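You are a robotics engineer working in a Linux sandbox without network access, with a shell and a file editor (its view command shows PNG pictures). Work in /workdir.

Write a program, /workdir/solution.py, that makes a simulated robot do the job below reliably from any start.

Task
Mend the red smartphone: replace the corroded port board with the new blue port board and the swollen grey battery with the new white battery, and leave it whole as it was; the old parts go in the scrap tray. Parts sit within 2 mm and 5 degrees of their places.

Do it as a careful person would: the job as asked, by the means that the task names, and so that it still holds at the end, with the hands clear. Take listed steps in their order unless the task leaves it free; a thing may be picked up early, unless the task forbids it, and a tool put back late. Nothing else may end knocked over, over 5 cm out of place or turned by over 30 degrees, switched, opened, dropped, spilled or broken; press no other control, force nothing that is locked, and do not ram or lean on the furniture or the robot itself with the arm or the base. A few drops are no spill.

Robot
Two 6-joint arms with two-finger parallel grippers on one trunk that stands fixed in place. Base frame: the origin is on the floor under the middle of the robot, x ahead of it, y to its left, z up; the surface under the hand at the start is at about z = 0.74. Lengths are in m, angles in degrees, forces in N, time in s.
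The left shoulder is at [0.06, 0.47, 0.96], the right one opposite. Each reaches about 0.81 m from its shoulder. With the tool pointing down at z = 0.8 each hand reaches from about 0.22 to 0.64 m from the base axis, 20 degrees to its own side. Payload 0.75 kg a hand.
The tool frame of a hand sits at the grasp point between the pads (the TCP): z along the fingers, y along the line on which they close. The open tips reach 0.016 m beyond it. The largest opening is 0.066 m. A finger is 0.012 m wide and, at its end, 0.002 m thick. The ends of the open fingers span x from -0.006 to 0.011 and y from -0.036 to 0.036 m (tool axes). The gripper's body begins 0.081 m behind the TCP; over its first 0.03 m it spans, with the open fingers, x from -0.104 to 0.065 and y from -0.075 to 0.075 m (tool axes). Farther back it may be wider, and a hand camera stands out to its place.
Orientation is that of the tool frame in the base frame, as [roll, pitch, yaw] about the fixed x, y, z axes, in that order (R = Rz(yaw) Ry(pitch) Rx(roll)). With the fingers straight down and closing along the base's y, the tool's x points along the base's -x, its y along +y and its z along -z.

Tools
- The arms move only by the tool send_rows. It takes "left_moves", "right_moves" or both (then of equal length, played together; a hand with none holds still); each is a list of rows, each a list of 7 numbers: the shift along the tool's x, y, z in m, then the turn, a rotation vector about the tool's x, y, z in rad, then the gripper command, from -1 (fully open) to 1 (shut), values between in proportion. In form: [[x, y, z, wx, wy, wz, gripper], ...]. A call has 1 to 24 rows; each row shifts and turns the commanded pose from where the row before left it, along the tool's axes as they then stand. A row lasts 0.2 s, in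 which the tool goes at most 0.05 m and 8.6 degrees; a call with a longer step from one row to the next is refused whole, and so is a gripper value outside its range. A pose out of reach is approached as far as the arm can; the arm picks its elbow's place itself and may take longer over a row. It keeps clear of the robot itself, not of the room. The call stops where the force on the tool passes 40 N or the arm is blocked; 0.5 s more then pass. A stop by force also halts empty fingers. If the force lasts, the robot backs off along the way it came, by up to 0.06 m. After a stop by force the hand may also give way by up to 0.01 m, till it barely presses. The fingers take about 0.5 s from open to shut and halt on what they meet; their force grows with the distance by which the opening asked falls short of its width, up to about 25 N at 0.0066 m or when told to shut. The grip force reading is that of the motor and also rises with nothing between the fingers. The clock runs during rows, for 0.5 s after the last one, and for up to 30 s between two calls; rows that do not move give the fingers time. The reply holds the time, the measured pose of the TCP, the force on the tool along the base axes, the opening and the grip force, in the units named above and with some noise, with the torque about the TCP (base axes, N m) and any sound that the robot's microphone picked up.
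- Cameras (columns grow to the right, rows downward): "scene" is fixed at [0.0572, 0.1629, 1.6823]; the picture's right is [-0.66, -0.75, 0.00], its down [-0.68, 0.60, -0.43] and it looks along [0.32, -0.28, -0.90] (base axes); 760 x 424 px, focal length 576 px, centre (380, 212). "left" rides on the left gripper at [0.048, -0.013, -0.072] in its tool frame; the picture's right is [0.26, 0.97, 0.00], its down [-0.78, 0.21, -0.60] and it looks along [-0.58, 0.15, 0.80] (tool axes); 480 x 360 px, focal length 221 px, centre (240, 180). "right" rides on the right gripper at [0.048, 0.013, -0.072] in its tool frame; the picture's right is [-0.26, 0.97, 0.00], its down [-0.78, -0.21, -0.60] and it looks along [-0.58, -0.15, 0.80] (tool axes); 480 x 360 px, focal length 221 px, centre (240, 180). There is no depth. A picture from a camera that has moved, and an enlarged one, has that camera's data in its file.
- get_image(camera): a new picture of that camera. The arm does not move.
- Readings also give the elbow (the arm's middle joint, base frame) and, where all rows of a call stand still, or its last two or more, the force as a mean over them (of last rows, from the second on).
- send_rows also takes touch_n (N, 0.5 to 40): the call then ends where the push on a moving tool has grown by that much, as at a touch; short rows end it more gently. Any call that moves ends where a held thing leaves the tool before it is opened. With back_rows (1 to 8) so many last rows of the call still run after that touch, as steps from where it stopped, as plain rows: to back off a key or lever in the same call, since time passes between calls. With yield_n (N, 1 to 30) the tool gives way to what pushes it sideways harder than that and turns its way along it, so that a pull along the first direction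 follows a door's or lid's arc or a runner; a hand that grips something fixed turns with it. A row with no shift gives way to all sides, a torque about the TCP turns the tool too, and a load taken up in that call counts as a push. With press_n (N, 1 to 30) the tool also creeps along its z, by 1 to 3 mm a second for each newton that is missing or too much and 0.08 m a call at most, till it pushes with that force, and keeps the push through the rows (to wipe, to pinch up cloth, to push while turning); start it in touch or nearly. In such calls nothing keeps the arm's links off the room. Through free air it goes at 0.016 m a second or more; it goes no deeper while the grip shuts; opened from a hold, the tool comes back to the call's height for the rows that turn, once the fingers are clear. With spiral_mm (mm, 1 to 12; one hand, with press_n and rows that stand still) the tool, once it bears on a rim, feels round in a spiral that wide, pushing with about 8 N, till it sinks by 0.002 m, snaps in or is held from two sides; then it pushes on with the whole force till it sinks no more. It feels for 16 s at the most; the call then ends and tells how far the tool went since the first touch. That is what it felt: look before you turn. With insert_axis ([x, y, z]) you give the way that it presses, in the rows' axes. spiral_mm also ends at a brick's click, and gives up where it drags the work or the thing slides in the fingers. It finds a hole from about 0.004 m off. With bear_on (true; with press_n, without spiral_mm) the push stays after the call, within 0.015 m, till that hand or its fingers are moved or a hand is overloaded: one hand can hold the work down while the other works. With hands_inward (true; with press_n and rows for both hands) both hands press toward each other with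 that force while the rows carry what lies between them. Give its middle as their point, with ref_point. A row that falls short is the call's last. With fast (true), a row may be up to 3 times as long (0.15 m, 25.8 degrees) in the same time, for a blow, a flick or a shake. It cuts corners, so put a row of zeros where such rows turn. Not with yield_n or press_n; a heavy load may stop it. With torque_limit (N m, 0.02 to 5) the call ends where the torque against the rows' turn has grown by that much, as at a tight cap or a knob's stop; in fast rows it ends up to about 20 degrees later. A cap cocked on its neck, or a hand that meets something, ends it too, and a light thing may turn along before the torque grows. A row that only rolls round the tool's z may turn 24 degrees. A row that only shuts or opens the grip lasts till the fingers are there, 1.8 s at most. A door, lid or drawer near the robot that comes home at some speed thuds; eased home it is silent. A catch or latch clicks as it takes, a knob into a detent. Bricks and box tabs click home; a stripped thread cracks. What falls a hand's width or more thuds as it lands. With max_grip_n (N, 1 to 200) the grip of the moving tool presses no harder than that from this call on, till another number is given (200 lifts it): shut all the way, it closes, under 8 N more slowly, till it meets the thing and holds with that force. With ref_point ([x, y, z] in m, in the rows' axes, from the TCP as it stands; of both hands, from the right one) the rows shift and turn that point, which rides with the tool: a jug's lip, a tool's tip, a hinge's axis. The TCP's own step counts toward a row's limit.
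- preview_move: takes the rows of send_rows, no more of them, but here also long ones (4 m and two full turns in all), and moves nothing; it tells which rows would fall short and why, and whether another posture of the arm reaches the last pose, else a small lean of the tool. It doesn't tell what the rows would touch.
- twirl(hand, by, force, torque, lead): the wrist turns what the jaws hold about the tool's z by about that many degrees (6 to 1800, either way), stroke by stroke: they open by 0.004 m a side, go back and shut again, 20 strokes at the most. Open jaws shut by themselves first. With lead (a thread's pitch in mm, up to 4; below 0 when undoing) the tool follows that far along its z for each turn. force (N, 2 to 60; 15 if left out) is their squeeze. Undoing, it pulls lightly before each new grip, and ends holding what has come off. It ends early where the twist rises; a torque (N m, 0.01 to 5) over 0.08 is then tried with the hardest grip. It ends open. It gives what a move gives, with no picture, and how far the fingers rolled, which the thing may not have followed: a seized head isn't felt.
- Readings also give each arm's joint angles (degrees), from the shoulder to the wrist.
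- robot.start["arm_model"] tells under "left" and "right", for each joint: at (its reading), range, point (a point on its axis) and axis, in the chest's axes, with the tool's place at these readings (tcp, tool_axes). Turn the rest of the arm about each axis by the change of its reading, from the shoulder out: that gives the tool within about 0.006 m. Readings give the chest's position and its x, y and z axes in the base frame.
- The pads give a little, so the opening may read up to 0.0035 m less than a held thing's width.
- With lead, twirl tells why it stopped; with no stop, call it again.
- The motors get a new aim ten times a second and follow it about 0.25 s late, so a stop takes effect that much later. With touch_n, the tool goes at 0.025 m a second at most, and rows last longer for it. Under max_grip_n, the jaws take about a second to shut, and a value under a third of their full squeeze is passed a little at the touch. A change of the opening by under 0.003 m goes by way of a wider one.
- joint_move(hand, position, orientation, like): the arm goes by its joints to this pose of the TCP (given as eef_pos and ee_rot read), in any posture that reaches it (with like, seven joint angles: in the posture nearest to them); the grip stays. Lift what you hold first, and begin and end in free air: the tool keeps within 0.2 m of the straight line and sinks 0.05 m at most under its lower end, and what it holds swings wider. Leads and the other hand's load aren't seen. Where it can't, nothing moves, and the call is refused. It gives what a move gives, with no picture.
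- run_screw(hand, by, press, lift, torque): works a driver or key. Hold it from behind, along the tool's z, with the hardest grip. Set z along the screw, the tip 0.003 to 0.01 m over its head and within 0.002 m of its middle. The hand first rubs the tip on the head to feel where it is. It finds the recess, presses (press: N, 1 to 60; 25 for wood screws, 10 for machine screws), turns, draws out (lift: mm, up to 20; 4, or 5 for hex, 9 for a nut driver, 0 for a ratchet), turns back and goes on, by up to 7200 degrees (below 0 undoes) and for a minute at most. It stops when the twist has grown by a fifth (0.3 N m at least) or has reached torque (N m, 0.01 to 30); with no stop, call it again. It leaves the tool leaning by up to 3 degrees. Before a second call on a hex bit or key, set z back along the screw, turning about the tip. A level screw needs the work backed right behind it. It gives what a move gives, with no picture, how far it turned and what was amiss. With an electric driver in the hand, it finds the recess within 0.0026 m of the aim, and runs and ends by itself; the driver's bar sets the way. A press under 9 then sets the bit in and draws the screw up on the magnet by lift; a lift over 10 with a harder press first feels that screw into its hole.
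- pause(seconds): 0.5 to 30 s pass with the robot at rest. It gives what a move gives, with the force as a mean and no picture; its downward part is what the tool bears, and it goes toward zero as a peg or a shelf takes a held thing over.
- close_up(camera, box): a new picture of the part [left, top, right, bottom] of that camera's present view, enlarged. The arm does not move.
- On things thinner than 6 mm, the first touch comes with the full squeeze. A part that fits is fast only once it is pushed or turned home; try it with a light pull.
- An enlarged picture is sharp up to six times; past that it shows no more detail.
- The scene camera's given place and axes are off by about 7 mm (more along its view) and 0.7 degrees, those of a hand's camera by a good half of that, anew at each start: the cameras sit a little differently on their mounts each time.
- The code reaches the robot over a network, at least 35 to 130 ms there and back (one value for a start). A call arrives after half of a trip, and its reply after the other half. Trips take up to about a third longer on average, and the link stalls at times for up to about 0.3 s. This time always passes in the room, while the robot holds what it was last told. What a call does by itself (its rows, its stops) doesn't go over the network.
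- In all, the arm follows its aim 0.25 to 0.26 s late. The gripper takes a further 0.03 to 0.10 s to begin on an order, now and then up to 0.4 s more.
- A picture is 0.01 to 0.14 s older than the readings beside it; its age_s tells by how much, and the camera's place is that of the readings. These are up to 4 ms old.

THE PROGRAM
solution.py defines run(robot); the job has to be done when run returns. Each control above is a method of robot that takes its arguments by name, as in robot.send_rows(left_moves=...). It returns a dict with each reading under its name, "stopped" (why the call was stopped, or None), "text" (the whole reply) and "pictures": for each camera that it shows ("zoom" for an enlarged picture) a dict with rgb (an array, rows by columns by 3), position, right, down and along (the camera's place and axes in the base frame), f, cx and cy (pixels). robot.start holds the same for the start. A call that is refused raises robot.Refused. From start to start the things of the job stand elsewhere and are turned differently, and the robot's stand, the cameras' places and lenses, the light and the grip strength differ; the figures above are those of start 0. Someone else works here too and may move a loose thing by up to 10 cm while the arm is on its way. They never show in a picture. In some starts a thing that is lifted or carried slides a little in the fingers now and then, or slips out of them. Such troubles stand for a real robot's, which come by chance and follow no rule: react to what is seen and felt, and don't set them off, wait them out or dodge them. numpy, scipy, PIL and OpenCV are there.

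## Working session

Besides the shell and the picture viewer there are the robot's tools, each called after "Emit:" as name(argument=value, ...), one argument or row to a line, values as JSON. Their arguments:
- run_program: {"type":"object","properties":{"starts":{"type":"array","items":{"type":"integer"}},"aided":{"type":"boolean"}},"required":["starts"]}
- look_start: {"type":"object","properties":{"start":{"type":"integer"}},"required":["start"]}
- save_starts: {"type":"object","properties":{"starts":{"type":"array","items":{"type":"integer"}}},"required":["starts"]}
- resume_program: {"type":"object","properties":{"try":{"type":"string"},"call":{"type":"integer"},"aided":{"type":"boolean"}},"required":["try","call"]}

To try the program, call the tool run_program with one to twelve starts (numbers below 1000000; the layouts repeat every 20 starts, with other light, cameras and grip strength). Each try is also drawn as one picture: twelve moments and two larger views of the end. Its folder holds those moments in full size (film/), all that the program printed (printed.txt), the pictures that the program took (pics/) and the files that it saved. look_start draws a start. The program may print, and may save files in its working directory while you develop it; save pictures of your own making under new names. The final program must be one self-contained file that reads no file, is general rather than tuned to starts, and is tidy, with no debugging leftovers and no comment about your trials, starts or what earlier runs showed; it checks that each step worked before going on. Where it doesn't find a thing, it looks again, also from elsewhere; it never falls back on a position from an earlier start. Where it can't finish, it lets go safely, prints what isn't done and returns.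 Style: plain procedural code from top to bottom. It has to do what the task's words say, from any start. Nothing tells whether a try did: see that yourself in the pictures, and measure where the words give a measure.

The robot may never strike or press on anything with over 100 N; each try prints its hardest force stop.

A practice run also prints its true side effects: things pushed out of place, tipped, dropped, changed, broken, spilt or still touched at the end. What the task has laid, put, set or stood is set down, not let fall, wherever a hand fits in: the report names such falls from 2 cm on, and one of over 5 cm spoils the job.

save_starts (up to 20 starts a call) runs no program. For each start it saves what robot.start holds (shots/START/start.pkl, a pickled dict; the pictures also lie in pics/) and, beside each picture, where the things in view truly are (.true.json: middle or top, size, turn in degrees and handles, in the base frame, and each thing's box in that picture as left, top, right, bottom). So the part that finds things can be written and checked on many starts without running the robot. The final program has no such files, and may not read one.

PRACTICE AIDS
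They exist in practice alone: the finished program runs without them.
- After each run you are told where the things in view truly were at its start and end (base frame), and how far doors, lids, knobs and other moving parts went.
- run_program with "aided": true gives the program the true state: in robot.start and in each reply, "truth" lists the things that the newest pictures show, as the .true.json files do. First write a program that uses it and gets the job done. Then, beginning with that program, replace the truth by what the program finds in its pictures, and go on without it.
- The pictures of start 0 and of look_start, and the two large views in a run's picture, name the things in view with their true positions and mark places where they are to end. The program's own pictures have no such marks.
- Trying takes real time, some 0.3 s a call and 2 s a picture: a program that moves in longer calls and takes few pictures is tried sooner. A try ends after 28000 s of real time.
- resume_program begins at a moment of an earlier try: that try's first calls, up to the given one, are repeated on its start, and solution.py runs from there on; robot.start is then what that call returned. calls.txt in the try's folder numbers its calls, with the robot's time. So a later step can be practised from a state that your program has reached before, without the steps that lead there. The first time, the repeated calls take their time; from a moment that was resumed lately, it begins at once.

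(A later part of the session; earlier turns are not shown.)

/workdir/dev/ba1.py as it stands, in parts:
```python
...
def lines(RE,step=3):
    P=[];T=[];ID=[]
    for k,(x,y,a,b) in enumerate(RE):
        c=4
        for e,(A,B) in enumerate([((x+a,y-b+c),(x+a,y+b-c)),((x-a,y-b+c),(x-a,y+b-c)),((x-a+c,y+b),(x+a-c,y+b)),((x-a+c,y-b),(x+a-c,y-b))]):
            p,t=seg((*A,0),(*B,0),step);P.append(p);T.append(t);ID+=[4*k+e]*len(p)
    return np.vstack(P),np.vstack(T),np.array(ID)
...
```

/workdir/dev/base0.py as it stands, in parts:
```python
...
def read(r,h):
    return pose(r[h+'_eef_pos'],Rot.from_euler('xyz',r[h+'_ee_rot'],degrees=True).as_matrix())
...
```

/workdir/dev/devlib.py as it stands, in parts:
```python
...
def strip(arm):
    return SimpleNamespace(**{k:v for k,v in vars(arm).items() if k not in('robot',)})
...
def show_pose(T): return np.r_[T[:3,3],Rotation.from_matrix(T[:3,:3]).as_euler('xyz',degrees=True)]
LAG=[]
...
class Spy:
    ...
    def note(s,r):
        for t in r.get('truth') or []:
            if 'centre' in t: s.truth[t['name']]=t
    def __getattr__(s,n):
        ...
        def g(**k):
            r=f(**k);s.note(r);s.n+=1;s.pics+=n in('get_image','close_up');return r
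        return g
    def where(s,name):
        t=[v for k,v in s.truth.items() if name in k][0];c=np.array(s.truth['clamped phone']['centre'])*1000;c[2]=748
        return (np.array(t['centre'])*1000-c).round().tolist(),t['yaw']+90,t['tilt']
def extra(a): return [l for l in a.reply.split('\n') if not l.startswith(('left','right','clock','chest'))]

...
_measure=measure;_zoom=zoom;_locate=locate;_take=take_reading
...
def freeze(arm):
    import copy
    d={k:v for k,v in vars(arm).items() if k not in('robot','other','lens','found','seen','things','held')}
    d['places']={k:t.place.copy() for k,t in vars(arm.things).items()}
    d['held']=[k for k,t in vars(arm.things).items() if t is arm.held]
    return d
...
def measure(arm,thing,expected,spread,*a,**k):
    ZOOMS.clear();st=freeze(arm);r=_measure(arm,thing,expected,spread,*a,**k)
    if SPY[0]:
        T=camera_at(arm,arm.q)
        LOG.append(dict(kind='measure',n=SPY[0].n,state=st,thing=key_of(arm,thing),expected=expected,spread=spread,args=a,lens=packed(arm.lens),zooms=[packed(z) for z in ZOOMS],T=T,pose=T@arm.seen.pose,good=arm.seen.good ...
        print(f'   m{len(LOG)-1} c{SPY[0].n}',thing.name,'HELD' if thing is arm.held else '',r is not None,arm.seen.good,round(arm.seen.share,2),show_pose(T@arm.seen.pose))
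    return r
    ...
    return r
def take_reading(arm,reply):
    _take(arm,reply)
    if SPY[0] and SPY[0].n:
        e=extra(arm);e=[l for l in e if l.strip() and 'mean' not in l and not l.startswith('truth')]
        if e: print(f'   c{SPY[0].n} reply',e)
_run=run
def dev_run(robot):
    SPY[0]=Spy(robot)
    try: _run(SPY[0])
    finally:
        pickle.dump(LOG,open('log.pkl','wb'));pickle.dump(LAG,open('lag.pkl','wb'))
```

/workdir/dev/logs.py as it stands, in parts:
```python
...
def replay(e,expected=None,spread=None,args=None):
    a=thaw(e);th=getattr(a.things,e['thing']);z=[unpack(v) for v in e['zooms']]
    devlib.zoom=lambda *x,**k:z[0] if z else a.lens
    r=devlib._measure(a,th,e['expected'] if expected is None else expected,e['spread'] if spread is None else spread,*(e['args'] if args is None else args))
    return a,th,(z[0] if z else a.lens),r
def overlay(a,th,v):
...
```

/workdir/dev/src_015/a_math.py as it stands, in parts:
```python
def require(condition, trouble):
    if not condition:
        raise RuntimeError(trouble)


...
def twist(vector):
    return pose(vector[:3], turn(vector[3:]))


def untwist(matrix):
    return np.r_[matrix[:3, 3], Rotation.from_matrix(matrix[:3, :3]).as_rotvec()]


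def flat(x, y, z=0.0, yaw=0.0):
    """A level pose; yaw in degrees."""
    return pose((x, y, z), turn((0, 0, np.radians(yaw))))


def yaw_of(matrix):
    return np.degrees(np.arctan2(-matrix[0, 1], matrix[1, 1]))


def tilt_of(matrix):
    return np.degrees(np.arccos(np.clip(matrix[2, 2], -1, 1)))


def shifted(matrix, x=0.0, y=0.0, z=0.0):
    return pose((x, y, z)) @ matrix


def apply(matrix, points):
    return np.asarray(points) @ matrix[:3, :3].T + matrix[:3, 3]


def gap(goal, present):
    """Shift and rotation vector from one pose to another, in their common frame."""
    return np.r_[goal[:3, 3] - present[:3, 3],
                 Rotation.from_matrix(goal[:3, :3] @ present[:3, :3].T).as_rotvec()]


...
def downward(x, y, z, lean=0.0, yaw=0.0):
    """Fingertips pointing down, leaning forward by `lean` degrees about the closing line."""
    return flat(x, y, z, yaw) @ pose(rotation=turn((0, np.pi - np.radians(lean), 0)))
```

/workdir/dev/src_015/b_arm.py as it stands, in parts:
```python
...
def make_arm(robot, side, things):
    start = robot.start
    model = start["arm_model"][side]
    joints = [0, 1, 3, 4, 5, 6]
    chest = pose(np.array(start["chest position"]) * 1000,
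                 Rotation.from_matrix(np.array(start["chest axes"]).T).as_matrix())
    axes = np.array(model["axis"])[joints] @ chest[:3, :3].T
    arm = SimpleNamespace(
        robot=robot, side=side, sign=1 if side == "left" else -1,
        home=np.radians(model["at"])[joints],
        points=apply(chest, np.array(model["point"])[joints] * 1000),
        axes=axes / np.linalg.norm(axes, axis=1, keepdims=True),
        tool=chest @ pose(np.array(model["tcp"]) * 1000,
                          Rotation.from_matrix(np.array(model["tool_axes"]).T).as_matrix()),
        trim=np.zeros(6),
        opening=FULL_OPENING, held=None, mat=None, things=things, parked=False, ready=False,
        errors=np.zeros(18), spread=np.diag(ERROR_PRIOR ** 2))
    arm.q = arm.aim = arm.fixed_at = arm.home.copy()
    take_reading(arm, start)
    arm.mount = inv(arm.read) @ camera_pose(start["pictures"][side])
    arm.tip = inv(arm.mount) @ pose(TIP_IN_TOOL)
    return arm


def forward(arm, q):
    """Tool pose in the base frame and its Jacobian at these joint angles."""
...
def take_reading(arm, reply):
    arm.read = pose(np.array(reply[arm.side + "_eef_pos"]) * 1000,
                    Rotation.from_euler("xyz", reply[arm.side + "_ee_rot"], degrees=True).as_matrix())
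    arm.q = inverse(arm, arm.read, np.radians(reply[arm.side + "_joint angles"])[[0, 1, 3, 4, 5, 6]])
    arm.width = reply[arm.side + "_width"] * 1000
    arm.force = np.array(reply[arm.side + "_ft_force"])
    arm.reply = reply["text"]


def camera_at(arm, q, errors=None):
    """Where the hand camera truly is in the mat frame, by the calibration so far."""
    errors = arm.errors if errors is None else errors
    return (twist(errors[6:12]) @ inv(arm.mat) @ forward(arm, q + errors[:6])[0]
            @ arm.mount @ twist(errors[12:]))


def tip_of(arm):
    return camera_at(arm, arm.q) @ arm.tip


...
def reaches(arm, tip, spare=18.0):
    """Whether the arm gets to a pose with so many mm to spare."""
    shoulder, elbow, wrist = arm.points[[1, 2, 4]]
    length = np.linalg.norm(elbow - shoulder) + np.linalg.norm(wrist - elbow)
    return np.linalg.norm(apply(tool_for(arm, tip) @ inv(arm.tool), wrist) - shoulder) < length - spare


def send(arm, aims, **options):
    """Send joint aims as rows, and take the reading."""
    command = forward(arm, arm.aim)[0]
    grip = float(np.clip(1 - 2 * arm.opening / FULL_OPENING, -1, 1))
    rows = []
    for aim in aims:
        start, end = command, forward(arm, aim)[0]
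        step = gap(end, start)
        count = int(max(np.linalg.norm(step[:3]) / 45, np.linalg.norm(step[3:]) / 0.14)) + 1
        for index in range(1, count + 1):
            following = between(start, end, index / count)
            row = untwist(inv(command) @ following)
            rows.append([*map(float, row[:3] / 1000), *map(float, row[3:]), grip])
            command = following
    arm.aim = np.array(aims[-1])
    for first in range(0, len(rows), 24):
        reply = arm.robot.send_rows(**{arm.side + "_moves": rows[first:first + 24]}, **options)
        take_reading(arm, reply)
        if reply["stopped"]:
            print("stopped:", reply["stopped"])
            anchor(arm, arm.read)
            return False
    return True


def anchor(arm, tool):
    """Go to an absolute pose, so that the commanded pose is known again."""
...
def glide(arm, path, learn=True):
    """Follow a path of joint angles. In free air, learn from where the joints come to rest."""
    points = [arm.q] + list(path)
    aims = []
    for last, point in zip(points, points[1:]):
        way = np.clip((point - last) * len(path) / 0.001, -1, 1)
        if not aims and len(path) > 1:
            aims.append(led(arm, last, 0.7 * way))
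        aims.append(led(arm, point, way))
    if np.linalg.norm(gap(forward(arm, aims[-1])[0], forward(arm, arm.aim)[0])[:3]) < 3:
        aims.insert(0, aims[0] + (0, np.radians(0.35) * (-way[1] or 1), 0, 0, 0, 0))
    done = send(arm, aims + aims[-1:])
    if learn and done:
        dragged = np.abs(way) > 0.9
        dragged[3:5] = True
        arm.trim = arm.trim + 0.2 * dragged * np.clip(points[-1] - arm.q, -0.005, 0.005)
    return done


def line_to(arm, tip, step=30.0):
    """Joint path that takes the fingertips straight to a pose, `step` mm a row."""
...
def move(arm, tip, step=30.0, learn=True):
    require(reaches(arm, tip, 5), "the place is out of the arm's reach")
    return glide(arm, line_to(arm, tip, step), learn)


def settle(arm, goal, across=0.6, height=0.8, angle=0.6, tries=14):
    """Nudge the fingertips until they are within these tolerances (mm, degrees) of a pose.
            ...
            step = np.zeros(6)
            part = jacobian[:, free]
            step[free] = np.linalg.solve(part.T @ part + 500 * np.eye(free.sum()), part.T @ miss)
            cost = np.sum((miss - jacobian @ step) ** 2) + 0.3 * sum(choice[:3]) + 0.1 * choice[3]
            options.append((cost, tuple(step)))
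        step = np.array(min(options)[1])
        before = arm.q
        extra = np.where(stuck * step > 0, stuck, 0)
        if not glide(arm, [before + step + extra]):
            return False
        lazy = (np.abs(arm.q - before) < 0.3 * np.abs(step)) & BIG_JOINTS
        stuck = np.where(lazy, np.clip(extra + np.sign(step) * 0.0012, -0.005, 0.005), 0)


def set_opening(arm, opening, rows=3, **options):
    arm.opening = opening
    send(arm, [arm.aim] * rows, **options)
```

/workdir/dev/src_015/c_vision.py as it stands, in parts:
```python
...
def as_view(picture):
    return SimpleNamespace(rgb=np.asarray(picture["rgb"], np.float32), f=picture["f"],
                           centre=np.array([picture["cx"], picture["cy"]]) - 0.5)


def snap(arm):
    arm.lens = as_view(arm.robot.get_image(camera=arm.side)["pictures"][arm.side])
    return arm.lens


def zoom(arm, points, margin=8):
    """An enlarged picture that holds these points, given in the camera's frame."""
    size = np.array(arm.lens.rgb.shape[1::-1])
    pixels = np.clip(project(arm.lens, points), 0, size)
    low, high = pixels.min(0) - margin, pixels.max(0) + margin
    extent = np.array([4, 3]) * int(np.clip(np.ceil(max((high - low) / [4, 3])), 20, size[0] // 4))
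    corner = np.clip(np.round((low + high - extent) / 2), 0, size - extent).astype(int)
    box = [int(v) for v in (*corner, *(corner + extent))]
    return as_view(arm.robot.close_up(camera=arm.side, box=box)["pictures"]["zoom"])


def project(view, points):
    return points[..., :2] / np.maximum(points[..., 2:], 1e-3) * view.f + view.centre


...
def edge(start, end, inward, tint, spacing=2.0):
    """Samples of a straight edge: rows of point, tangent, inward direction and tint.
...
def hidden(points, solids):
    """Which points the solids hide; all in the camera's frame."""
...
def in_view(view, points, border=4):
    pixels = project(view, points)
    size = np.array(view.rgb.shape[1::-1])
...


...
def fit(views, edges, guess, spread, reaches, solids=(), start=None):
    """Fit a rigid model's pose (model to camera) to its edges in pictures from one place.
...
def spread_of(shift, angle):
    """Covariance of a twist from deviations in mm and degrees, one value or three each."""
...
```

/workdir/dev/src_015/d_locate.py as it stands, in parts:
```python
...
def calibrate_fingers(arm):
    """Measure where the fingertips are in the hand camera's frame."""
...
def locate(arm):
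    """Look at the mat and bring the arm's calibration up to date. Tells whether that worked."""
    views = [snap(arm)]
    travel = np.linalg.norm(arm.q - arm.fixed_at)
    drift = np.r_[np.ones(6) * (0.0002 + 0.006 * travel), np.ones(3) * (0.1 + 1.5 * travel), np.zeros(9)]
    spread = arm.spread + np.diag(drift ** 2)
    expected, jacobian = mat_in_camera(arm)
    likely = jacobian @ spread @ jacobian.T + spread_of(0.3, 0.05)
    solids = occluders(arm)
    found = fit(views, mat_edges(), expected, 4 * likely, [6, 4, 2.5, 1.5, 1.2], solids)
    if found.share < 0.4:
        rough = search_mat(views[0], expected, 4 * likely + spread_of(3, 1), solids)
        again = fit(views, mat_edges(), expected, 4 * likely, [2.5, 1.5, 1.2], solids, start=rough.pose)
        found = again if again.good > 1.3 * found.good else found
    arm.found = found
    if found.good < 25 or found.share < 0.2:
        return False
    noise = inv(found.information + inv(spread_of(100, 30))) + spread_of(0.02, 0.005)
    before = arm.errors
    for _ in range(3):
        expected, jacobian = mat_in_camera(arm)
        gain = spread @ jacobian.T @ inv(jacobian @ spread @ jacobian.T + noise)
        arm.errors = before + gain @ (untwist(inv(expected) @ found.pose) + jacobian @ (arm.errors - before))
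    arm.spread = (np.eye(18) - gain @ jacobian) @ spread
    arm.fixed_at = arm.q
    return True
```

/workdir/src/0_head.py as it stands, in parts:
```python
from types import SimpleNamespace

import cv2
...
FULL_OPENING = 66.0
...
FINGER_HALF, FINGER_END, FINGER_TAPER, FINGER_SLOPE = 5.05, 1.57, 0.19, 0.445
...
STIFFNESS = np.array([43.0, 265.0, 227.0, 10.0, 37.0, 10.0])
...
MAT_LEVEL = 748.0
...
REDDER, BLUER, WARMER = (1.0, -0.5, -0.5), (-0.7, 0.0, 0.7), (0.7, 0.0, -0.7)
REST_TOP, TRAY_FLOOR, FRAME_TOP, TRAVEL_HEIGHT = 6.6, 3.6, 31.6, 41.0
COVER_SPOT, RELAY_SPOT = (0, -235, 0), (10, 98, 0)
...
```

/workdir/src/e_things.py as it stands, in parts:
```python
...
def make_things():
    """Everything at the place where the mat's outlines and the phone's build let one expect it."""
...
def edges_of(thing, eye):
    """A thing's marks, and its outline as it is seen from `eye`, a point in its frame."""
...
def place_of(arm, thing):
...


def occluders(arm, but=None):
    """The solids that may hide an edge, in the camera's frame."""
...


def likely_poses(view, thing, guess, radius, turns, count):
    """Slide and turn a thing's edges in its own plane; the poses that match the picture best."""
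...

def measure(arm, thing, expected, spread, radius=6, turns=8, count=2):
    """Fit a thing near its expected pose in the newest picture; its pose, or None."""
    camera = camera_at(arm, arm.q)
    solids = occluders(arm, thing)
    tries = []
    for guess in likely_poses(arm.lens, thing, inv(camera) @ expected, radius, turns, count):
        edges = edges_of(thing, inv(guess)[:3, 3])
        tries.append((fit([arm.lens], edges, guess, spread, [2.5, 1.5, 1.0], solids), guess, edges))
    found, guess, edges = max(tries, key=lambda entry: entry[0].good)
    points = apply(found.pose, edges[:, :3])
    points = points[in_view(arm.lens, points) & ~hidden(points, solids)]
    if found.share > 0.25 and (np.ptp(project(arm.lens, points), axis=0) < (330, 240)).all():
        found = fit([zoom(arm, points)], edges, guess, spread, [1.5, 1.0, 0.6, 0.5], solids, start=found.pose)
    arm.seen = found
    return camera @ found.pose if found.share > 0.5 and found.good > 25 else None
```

```bash
cd /workdir; python3 - <<'E'
def sub(path,old,new):
    s=open(path).read(); assert s.count(old)==1,(path,old,s.count(old)); open(path,'w').write(s.replace(old,new))
sub('src/0_head.py','from types import SimpleNamespace\n','import re\nfrom types import SimpleNamespace\n')
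p='src/b_arm.py'
sub(p,'''        trim=np.zeros(6),
        opening=FULL_OPENING, held=None, mat=None, things=things, parked=False, ready=False,
''','''        things=things, latch=things.cover, held=None, mat=None, parked=False, ready=False,
        opening=FULL_OPENING, trim=np.zeros(6),
''')
sub(p,'''    arm.force = np.array(reply[arm.side + "_ft_force"])
    arm.reply = reply["text"]
''','''    listen(arm, reply)


def listen(arm, reply):
    """A snap tells that the latching part in work has caught, a pop that it has come free."""
    for sound in re.findall(r"\\b(snap|pop)\\b", reply["text"]):
        arm.latch.latched = sound == "snap"
''')
sub(p,'def send(arm, aims, **options):','def send(arm, aims):')
sub(p,''': rows[first:first + 24]}, **options)
        take_reading(arm, reply)
        if reply["stopped"]:
            print("stopped:", reply["stopped"])
            anchor(arm, arm.read)
            return False
    return True
''',''': rows[first:first + 24]})
        take_reading(arm, reply)
        if reply["stopped"]:
            arm.aim = arm.q
            require(False, reply["stopped"])
''')
sub(p,'''    done = send(arm, aims + aims[-1:])
    if learn and done:
''','''    send(arm, aims + aims[-1:])
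    if learn:
''')
sub(p,'''points[-1] - arm.q, -0.005, 0.005)
    return done
''','''points[-1] - arm.q, -0.005, 0.005)
''')
sub(p,'    return glide(arm, line_to(arm, tip, step), learn)','    glide(arm, line_to(arm, tip, step), learn)')
sub(p,'''        if not glide(arm, [before + step + extra]):
            return False
''','''        glide(arm, [before + step + extra])
''')
sub(p,'''def set_opening(arm, opening, rows=3, **options):
    arm.opening = opening
    send(arm, [arm.aim] * rows, **options)''','''def bear(arm, aim, force):
    """Add a vertical force (N, upward) to an aim, spread over the joints so that it stays vertical."""
    send(arm, [aim + forward(arm, arm.q)[1][2] / 1000 * force / STIFFNESS] * 2)


def set_opening(arm, opening):
    arm.opening = min(opening, FULL_OPENING)
    send(arm, [arm.aim] * 4)''')
p='src/c_vision.py'
sub(p,'''    arm.lens = as_view(arm.robot.get_image(camera=arm.side)["pictures"][arm.side])
    return arm.lens
''','''    reply = arm.robot.get_image(camera=arm.side)
    listen(arm, reply)
    arm.lens = as_view(reply["pictures"][arm.side])
    return arm.lens
''')
sub(p,'''    return as_view(arm.robot.close_up(camera=arm.side, box=box)["pictures"]["zoom"])
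''','''    reply = arm.robot.close_up(camera=arm.side, box=box)
    listen(arm, reply)
    return as_view(reply["pictures"]["zoom"])
''')
s=open(p).read().replace('def snap(arm)','def take_picture(arm)');open(p,'w').write(s)
p='src/d_locate.py'
s=open(p).read().replace('snap(arm)','take_picture(arm)');open(p,'w').write(s)
sub(p,'    if found.share < 0.4:\n','    if found.share < 0.75:\n')
sub(p,'again.good > 1.3 * found.good','again.good > 1.1 * found.good')
sub(p,'found.share < 0.2:','found.share < 0.6:')
p='src/e_things.py'
s=open(p).read();a=s.index('def measure(')
s=s[:a]+'''def measure(arm, thing, expected, spread, radius=6, turns=8, count=2, least=25):
    """Fit a thing near its expected pose in the newest picture; the fit with its `place`, or None."""
    camera = camera_at(arm, arm.q)
    solids = occluders(arm, thing)
    twins = [place_of(arm, other) for other in vars(arm.things).values()
             if other is not thing and other.height == thing.height]
    tries = []
    for guess in likely_poses(arm.lens, thing, inv(camera) @ expected, radius, turns, count):
        if all(np.linalg.norm(gap(camera @ guess, twin)[:3]) > 12 for twin in twins):
            edges = edges_of(thing, inv(guess)[:3, 3])
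            tries.append((fit([arm.lens], edges, guess, spread, [2.5, 1.5, 1.0], solids), guess, edges))
    if not tries:
        return None
    found, guess, edges = max(tries, key=lambda entry: entry[0].good)
    points = apply(found.pose, edges[:, :3])
    points = points[in_view(arm.lens, points) & ~hidden(points, solids)]
    if found.share > 0.25 and len(points) and (np.ptp(project(arm.lens, points), axis=0) < (330, 240)).all():
        found = fit([zoom(arm, points)], edges, guess, spread, [1.5, 1.0, 0.6, 0.5], solids, start=found.pose)
    found.place = camera @ found.pose
    arm.seen = found
    return found if found.share > 0.5 and found.good > least else None
'''
open(p,'w').write(s)
sub('src/a_math.py','''def apply(matrix, points):''','''def at_height(matrix, z):
    return shifted(matrix, z=z - matrix[2, 3])


def level(matrix, z=None):
    return flat(*matrix[:2, 3], matrix[2, 3] if z is None else z, yaw_of(matrix))


def apply(matrix, points):''')
E
cat > src/f_moves.py <<'E'
# ---------------------------------------------------------------- getting about

def within_reach(arm, tip):
    """The pose itself, or the nearest one toward the shoulder that the arm gets to."""
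    toward = apply(inv(arm.mat), arm.points[1])[:2] - tip[:2, 3]
    toward *= 5 / np.linalg.norm(toward)
    for _ in range(80):
        if reaches(arm, tip) and keeps_over_mat(tip):
            break
        tip = shifted(tip, *toward)
    return tip


def keeps_over_mat(tip):
    """Whether the gripper's body stays clear of the leaflet, which leans back from the mat's far edge."""
    corners = apply(tip, [(x, y, -97) for x in (-106, 63) for y in (-75, 75)])
    return (corners[:, 0] < 145 + 0.35 * corners[:, 2]).all()


def travel(arm, goal):
    """Go to a pose by way of a height at which the fingers and their load clear everything."""
    here = tip_of(arm)
    if np.linalg.norm(gap(goal, here)[:2]) > 6:
        if here[2, 3] < TRAVEL_HEIGHT - 3:
            move(arm, at_height(here, TRAVEL_HEIGHT), 10)
        if goal[2, 3] < TRAVEL_HEIGHT:
            move(arm, at_height(goal, TRAVEL_HEIGHT))
            locate(arm)
    move(arm, goal, 30 if goal[2, 3] >= TRAVEL_HEIGHT else 10)


def park(arm):
    if arm.mat is not None and tip_of(arm)[2, 3] < 100:
        move(arm, within_reach(arm, at_height(tip_of(arm), 110)))
    anchor(arm, downward(270, arm.sign * 320, 1000))
    arm.parked = True


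def find_mat(arm):
    """Find where the mat lies: roughly by the red cover in its middle, then by its lines."""
    cover = arm.things.cover
    arm.parked = False
    for x, y in ((330, -50), (300, 30), (400, -120), (300, -150), (400, 20), (250, -50)):
        arm.mat = flat(x + 70, y, MAT_LEVEL)
        move(arm, within_reach(arm, downward(-70, 0, 170)))
        take_picture(arm)
        seen = measure(arm, cover, cover.place, spread_of(10, 5), 130, 40, 6)
        if seen:
            arm.mat = arm.mat @ level(seen.place, 0)
            move(arm, within_reach(arm, downward(-70, 0, 170)))
            if locate(arm):
                return
    require(False, "the phone was not found")


def calibrate(arm):
    """Learn the arm's errors from several views of the mat, then where its fingers are."""
    seen = 0
    for x, y, z, lean, yaw in ((-70, 30, 170, 0, 0), (-90, 120, 130, 10, -15), (-30, 150, 110, 0, 15),
                               (-110, 60, 150, 15, 0), (-60, 180, 160, 0, -25), (-50, 80, 120, 5, 20)):
        if seen < 3:
            move(arm, within_reach(arm, downward(x, y * arm.sign, z, lean, yaw * arm.sign)))
            seen += locate(arm)
    require(seen >= 2, "the mat's lines were not recognised")
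    for x, y, z in ((-70, 190, 70), (-90, 250, 60), (-80, 100, 90)):
        move(arm, within_reach(arm, downward(x, y * arm.sign, z)))
        locate(arm)
        if calibrate_fingers(arm):
            arm.ready = True
            return
    require(False, "the fingers were not recognised")


def take_over(arm):
    """Make this the working arm, with the other one out of its way."""
    if not arm.other.parked:
        park(arm.other)
    arm.parked = False
    if not arm.ready:
        calibrate(arm)


# ---------------------------------------------------------------- finding things

def seat_miss(things, thing, place):
    """How far a part is from its seat: across and in height (mm), and in angle (degrees)."""
    miss = untwist(inv(things.phone.place @ thing.seat) @ place)
    return np.hypot(*miss[:2]), miss[2], np.degrees(np.linalg.norm(miss[3:]))


def lies_in(things, holder, thing):
    """Whether a part lies in the phone, at or near its seat, or in the tray."""
    if thing.seat is None:
        return False
    if holder is things.phone:
        across, height, angle = seat_miss(things, thing, thing.place)
        return across < 6 and abs(height) < 9 and angle < 20
    corners = [(x * thing.half_x, y * thing.half_y, 0) for x in (-1, 1) for y in (-1, 1)]
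    return holder is things.tray and (np.abs(apply(inv(holder.place) @ thing.place, corners)) < (54, 64, 15)).all()


def note_place(things, thing, place):
    """Note where a thing is; what lies in it goes with it."""
    for part in vars(things).values():
        if lies_in(things, thing, part):
            part.place = place @ inv(thing.place) @ part.place
    thing.place = place


def follow_phone(arm):
    """Locate the hand, and follow the phone, whose holder stands loose on the mat."""
    locate(arm)
    phone = arm.things.phone
    spread = spread_of((1, 1, 0.5), (0.2, 0.2, 0.5))
    seen = measure(arm, phone, level(phone.place, 0), spread, 0, 0, 1, least=12)
    if not seen or seen.share < 0.8:
        seen = measure(arm, phone, level(phone.place, 0), spread, 12, 8, 3) or seen
    if seen:
        note_place(arm.things, phone, seen.place)
    return bool(seen)


def see(arm, thing, doubt=1.0):
    """Look at a thing that should be where it was. Tells whether it is."""
    things = arm.things
    if thing is things.phone:
        return follow_phone(arm)
    if lies_in(things, things.phone, thing):
        follow_phone(arm)
    else:
        locate(arm)
    seen = measure(arm, thing, thing.place, spread_of((3, 3, 1.5 * doubt), (2 * doubt, 2 * doubt, 5)))
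    if seen:
        note_place(things, thing, seen.place)
    return bool(seen)


def search(arm, thing, around):
    """Look for a thing all over the newest picture: on the mat, on a rest or on the phone."""
    spread = spread_of((4, 4, 8), (6, 6, 6))
    for z in (3, 26):
        seen = measure(arm, thing, level(around, z), spread, 130, 90, 8)
        if seen:
            turned = measure(arm, thing, seen.place @ flat(0, 0, 0, 180), spread)
            return turned if turned and turned.good > 1.15 * seen.good else seen
    return None


def view_of(arm, thing, lean):
    x, y, z = thing.place[:3, 3]
    yaw = np.clip(yaw_of(thing.place), -30, 30)
    return within_reach(arm, downward(x - max(0, thing.half_x - 40), y, 45 if arm.held else max(z + 22, 45), lean, yaw))


def find(arm, thing, lean):
    """Bring a thing's place up to date. If it has moved, search for it from all around."""
    things = arm.things
    travel(arm, view_of(arm, thing, lean))
    if see(arm, thing):
        return
    if lies_in(things, things.phone, thing) and not follow_phone(arm):
        find(arm, things.phone, lean)
        travel(arm, view_of(arm, thing, lean))
    if see(arm, thing, 4):
        return
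    print(f"the {thing.name} is not where it was; searching")
    lost_at = thing.place
    for x, y in ((-30, 0), (-90, 60), (-90, -60), (30, 70), (30, -70), (-130, 0)):
        view = downward(lost_at[0, 3] + x, lost_at[1, 3] + y, 45 if arm.held else 110, lean if arm.held else 5)
        travel(arm, within_reach(arm, view))
        locate(arm)
        seen = search(arm, thing, lost_at)
        if seen:
            note_place(things, thing, seen.place)
            travel(arm, view_of(arm, thing, lean))
            if see(arm, thing, 4):
                return
            note_place(things, thing, lost_at)
    require(False, f"the {thing.name} was not found")


def holding(arm):
    return -4 < arm.width - 2 * arm.held.half_y < 1


def see_in_hand(arm):
    """Measure in the newest picture how the held part sits between the fingers."""
    thing = arm.held
    require(holding(arm), f"the {thing.name} slipped out of the fingers")
    tip = tip_of(arm)
    seen = measure(arm, thing, tip @ arm.grip, spread_of((3, 1, 2), (1.5, 5, 1.5)))
    if seen:
        arm.grip = inv(tip) @ seen.place
    return bool(seen)


# ---------------------------------------------------------------- picking and placing

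def grasp_of(things, thing, place, lean):
    """Where the fingertips go to take a part by its sides."""
    raised = place[2, 3] > REST_TOP - 1.2 and (place[2, 3] < REST_TOP + 1.8 or lies_in(things, things.phone, thing))
    depth = thing.depth if raised else max(thing.depth, 0.6)
    place = level(place) if tilt_of(place) < 4 else place
    return place @ downward(0, 0, depth + FINGER_HALF * np.sin(np.radians(lean)), lean)


def lean_for(arm, thing, *places):
    """The least lean with which this arm gets to a part at all these places, or None."""
    for lean in range(0, 26, 4):
        grasps = [grasp_of(arm.things, thing, level(place), lean) for place in places]
        if all(reaches(arm, grasp) and keeps_over_mat(grasp) for grasp in grasps):
            return lean
    return None


def pick_up(arm, thing, lean):
    """Take a part by its sides, lift it out and see how it sits in the hand."""
    things = arm.things
    set_opening(arm, 2 * thing.half_y + 11)
    for _ in range(2):
        above = shifted(grasp_of(things, thing, thing.place, lean), z=thing.height + 4)
        travel(arm, above)
        require(see(arm, thing), f"the {thing.name} is no longer where it was")
        grasp = grasp_of(things, thing, thing.place, lean)
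        if np.linalg.norm(gap(grasp, above)[:2]) < 4:
            break
    settle(arm, shifted(grasp, z=thing.height + 3), 0.8, 1.5, 0.8)
    move(arm, grasp, 3, learn=False)
    settle(arm, grasp, 1.5, 0.5, 1.5, tries=8)
    tip = tip_of(arm)
    miss = gap(tip, grasp)[:3]
    require(np.linalg.norm(miss[:2]) < 3 and -1.2 < miss[2] < 0.3 * thing.height,
            f"the fingers did not get down beside the {thing.name}")
    arm.held, arm.grip = thing, inv(tip) @ shifted(thing.place, *(tip[:3, 1] * (miss @ tip[:3, 1])))
    set_opening(arm, 0)
    require(holding(arm), f"the fingers did not close on the {thing.name}")

    start = tip_of(arm)
    move(arm, shifted(start, z=8), 3, learn=False)
    aim = arm.aim
    for force in range(3, 20, 3):
        if tip_of(arm)[2, 3] < start[2, 3] + 4.5:
            bear(arm, aim, force)
    if tip_of(arm)[2, 3] < start[2, 3] + 4.5:
        move(arm, start, 3, learn=False)
        let_go(arm)
        require(False, f"the {thing.name} does not come out")
    move(arm, shifted(start, z=16), 8)
    locate(arm)
    see_in_hand(arm)


def let_go(arm):
    """Open the fingers and draw them up clear of the part."""
    thing, here = arm.held, tip_of(arm)
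    thing.place = here @ arm.grip
    arm.held = None
    set_opening(arm, 2 * thing.half_y + 9)
    move(arm, shifted(here, z=thing.height + 14), 5, learn=False)


def set_down(arm, target):
    """Lay the held part down at a level place."""
    travel(arm, shifted(target, z=7) @ inv(arm.grip))
    locate(arm)
    see_in_hand(arm)
    goal = target @ inv(arm.grip)
    settle(arm, shifted(goal, z=4), 1.2, 2.0, 1.5)
    for sink in (1, 2, 3):
        move(arm, shifted(goal, z=-sink), 3, learn=False)
        if gap(tip_of(arm), goal)[2] < 1.2:
            break
    require(holding(arm), f"the {arm.held.name} slipped out of the fingers")
    let_go(arm)


def watch(arm):
    """Measure the phone and the held part in one picture; how far the part is from its seat."""
    follow_phone(arm)
    require(see_in_hand(arm), f"the {arm.held.name} is not seen in the hand")
    return seat_miss(arm.things, arm.held, place_of(arm, arm.held))


def is_home(thing, across, height, angle):
    return across < 1.4 and abs(height) < 1.1 and angle < 5 and thing.latched == thing.snaps


def push_home(arm):
    """Push the held part into its seat, harder only while it is seen to be on its way in."""
    aim = arm.aim
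    for force in (3, 5, 8, 12):
        across, height, _ = watch(arm)
        if across > 1.8 or (force > 3 and (across > 1.2 or height > 1.6)):
            return False
        bear(arm, aim, -force)
        if arm.held.latched == arm.held.snaps and is_home(arm.held, *watch(arm)):
            return True
    return False


def put_in(arm, lean):
    """Bring the held part over its seat, feed it in and push it home."""
    thing, phone = arm.held, arm.things.phone
    drop = FRAME_TOP + 1.2 - thing.seat[2, 3]
    thing.latched = False

    def goal(x, y, z):
        return phone.place @ flat(x, y, z) @ thing.seat @ inv(arm.grip)

    travel(arm, goal(0, 0, drop + 7))
    if not follow_phone(arm):
        find(arm, phone, lean)
        travel(arm, goal(0, 0, drop + 7))
    for x, y in ((0, 0), (0, 0), (0, 0), (0.7, 0), (-0.7, 0), (0, 0.7), (0, -0.7)):
        move(arm, goal(x, y, drop + 2), 4, learn=False)
        watch(arm)
        fingers = inv(arm.grip)
        require(fingers[2, 3] < thing.height - 1.2 and abs(tilt_of(fingers) + lean - 180) < 10,
                f"the {thing.name} has shifted in the fingers")
        settle(arm, goal(x, y, drop), 0.4, 0.7, 0.5, tries=20)
        move(arm, goal(x, y, -1.5), 2, learn=False)
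        if push_home(arm):
            let_go(arm)
            return
    require(False, f"the {thing.name} does not go into its seat")


def recover(arm):
    """After trouble: let go of nothing but air, rise, and lay a part that is still held aside."""
    thing = arm.held
    if thing and not holding(arm):
        place = place_of(arm, thing)
        thing.place = place if np.linalg.norm(gap(place, thing.place)[:3]) < 10 else level(place, 0)
        arm.held = None
        set_opening(arm, max(arm.width, 2 * thing.half_y) + 9)
    here = tip_of(arm)
    if here[2, 3] < TRAVEL_HEIGHT:
        move(arm, at_height(here, TRAVEL_HEIGHT), 5, learn=False)
    anchor(arm, forward(arm, arm.aim)[0])
    if arm.held:
        spots = [thing.aside, flat(*RELAY_SPOT)]
        set_down(arm, next((spot for spot in spots if reaches(arm, spot @ inv(arm.grip), 8)), thing.place))
E
cat > src/g_job.py <<'E'
# ---------------------------------------------------------------- the job

def target_of(things, thing, where):
    if where == "in the phone":
        return things.phone.place @ thing.seat
    if where == "in the tray":
        return level(things.tray.place, TRAY_FLOOR) @ flat(14 if thing is things.old_battery else -31, 0)
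    return thing.aside


def is_there(things, thing, where):
    if where == "in the phone":
        return is_home(thing, *seat_miss(things, thing, thing.place))
    if where == "in the tray":
        return lies_in(things, things.tray, thing)
    return np.linalg.norm(gap(thing.aside, thing.place)[:3]) < 15


def plan(arms, thing, target):
    """The arm and its lean for moving a part, and the spot on the way if no arm gets to both ends."""
    for spot in (None, thing.aside, flat(*RELAY_SPOT)):
        options = [(arm, lean_for(arm, thing, thing.place, target if spot is None else spot)) for arm in arms]
        options = [(arm, lean, spot) for arm, lean in options if lean is not None]
        if options:
            return min(options, key=lambda option: option[1] + 5 * option[0].parked)
    require(False, f"no arm gets to the {thing.name}")


def transfer(arms, thing, where):
    """Move a part once, and tell whether it is then seen to be where it belongs."""
    things = arms[0].things
    arm, lean, spot = plan(arms, thing, target_of(things, thing, where))
    arm.latch = thing if thing.snaps else things.speaker
    take_over(arm)
    find(arm, thing, lean)
    if is_there(things, thing, where):
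        return True
    planned, lean, spot = plan(arms, thing, target_of(things, thing, where))
    if planned is not arm:
        return False
    pick_up(arm, thing, lean)
    if spot is not None:
        set_down(arm, spot)
    elif where == "in the phone":
        put_in(arm, lean)
    else:
        if where == "in the tray":
            find(arm, things.tray, lean)
        set_down(arm, target_of(things, thing, where))
    if not see(arm, thing):
        find(arm, thing, lean)
    return is_there(things, thing, where)


def calm(arms):
    """Bring the working arm back to an empty hand in free air."""
    for arm in arms:
        for _ in range(3):
            try:
                if not arm.parked:
                    recover(arm)
                break
            except (RuntimeError, arm.robot.Refused) as trouble:
                print(f"the {arm.side} hand is not free yet: {trouble}")


def bring(arms, thing, where):
    """Move a part until it is where it belongs, mending what goes wrong on the way."""
    for _ in range(8):
        try:
            if transfer(arms, thing, where):
                return True
        except (RuntimeError, arms[0].robot.Refused) as trouble:
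            print(f"trouble with the {thing.name}: {trouble}")
            calm(arms)
            if any(arm.held for arm in arms):
                break
    return False


def run(robot):
    things = make_things()
    left, right = arms = [make_arm(robot, side, things) for side in ("left", "right")]
    left.other, right.other = right, left
    steps = [(things.cover, "aside"), (things.old_battery, "in the tray"),
             (things.speaker, "aside"), (things.old_board, "in the tray"),
             (things.new_board, "in the phone"), (things.speaker, "in the phone"),
             (things.new_battery, "in the phone"), (things.cover, "in the phone")]
    try:
        for arm in arms:
            park(arm)
        find_mat(right)
        take_over(right)
        left.mat = right.mat @ inv(twist(right.errors[6:12]))
        while steps and bring(arms, *steps[0]):
            thing, _ = steps.pop(0)
            if thing is things.new_battery and not things.speaker.latched:
                steps.insert(0, (things.speaker, "in the phone"))
        for arm in arms:
            if not arm.parked and not arm.held:
                park(arm)
    except (RuntimeError, robot.Refused) as trouble:
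        print(f"stopping: {trouble}")
    for thing, where in steps:
        print(f"not done: the {thing.name} is not {where}")
    if not steps:
        print("the phone is mended and the old parts are in the scrap tray")
E
sed -i 's/TRAVEL_HEIGHT = 6.6, 3.6, 31.6, 41.0/TRAVEL_HEIGHT = 6.6, 3.6, 31.6, 43.0/' src/0_head.py
python3 - <<'E'
p='/workdir/dev/devlib.py'
s=open(p).read()
a=s.index('def extra(a)');b=s.index('LOG=[]')
s=s[:a]+"def extra(t): return [l for l in t.split('\\n') if l.strip() and 'mean' not in l and not l.startswith(('left','right','clock','chest','truth'))]\n\n"+s[b:]
s=s.replace("r=f(**k);s.note(r);s.n+=1;s.pics+=n in('get_image','close_up');return r","""r=f(**k);s.note(r);s.n+=1;s.pics+=n in('get_image','close_up')
            e=[l for l in r['text'].split('\\n') if 'heard' in l or 'stopped' in l]
            if e: print(f'  !c{s.n}',e)
            return r""")
s=s.replace("if k not in('robot','other','lens','found','seen','things','held')","if k not in('robot','other','lens','found','seen','things','held','latch')")
a=s.index('def take_reading(arm,reply)');b=s.index('_run=run')
s=s[:a]+'''def take_reading(arm,reply):
    _take(arm,reply)
    if SPY[0] and getattr(arm,'ready',0): TRACE.append((SPY[0].n,arm.side,show_pose(tip_of(arm)),arm.width,np.array(reply[arm.side+'_ft_force'])))
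TRACE=[]
_transfer=transfer;_watch=watch;_bear=bear;_pick=pick_up
def transfer(arms,thing,where):
    print(f'== c{SPY[0].n}',thing.name,where);r=_transfer(arms,thing,where)
    print(f'=> c{SPY[0].n}',r,gap(thing.place,target_of(arms[0].things,thing,where))*[1,1,1,57,57,57]);return r
def watch(arm):
    r=_watch(arm);m=untwist(inv(arm.things.phone.place@arm.held.seat)@place_of(arm,arm.held))*[1,1,1,57,57,57]
    print(f'  w c{SPY[0].n}',m);return r
def bear(arm,aim,force):
    _bear(arm,aim,force);print(f'  bear c{SPY[0].n}',force)
def pick_up(arm,thing,lean):
    _pick(arm,thing,lean);print(f'  picked c{SPY[0].n}',arm.side,'lean',lean,inv(arm.grip)[:3,3],round(arm.width,1))
'''+s[b:]
s=s.replace("pickle.dump(LAG,open('lag.pkl','wb'))","pickle.dump(LAG,open('lag.pkl','wb'));pickle.dump(TRACE,open('trace.pkl','wb'))")
s=s.replace("ZOOMS.clear();st=freeze(arm);r=_measure(arm,thing,expected,spread,*a,**k)","ZOOMS.clear();st=freeze(arm);arm.seen=SimpleNamespace(pose=np.eye(4),good=0,share=0);r=_measure(arm,thing,expected,spread,*a,**k)")
open(p,'w').write(s)
p='/workdir/dev/logs.py'
s=open(p).read()
s=s.replace("return a,th,(z[0] if z else a.lens),r","return a,th,(z[0] if z else a.lens),r and r.place")
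open(p,'w').write(s)
E
cd dev; python3 -c "import devlib"; python3 -m pyflakes --version
```

```text
python3.13: No module named pyflakes
```

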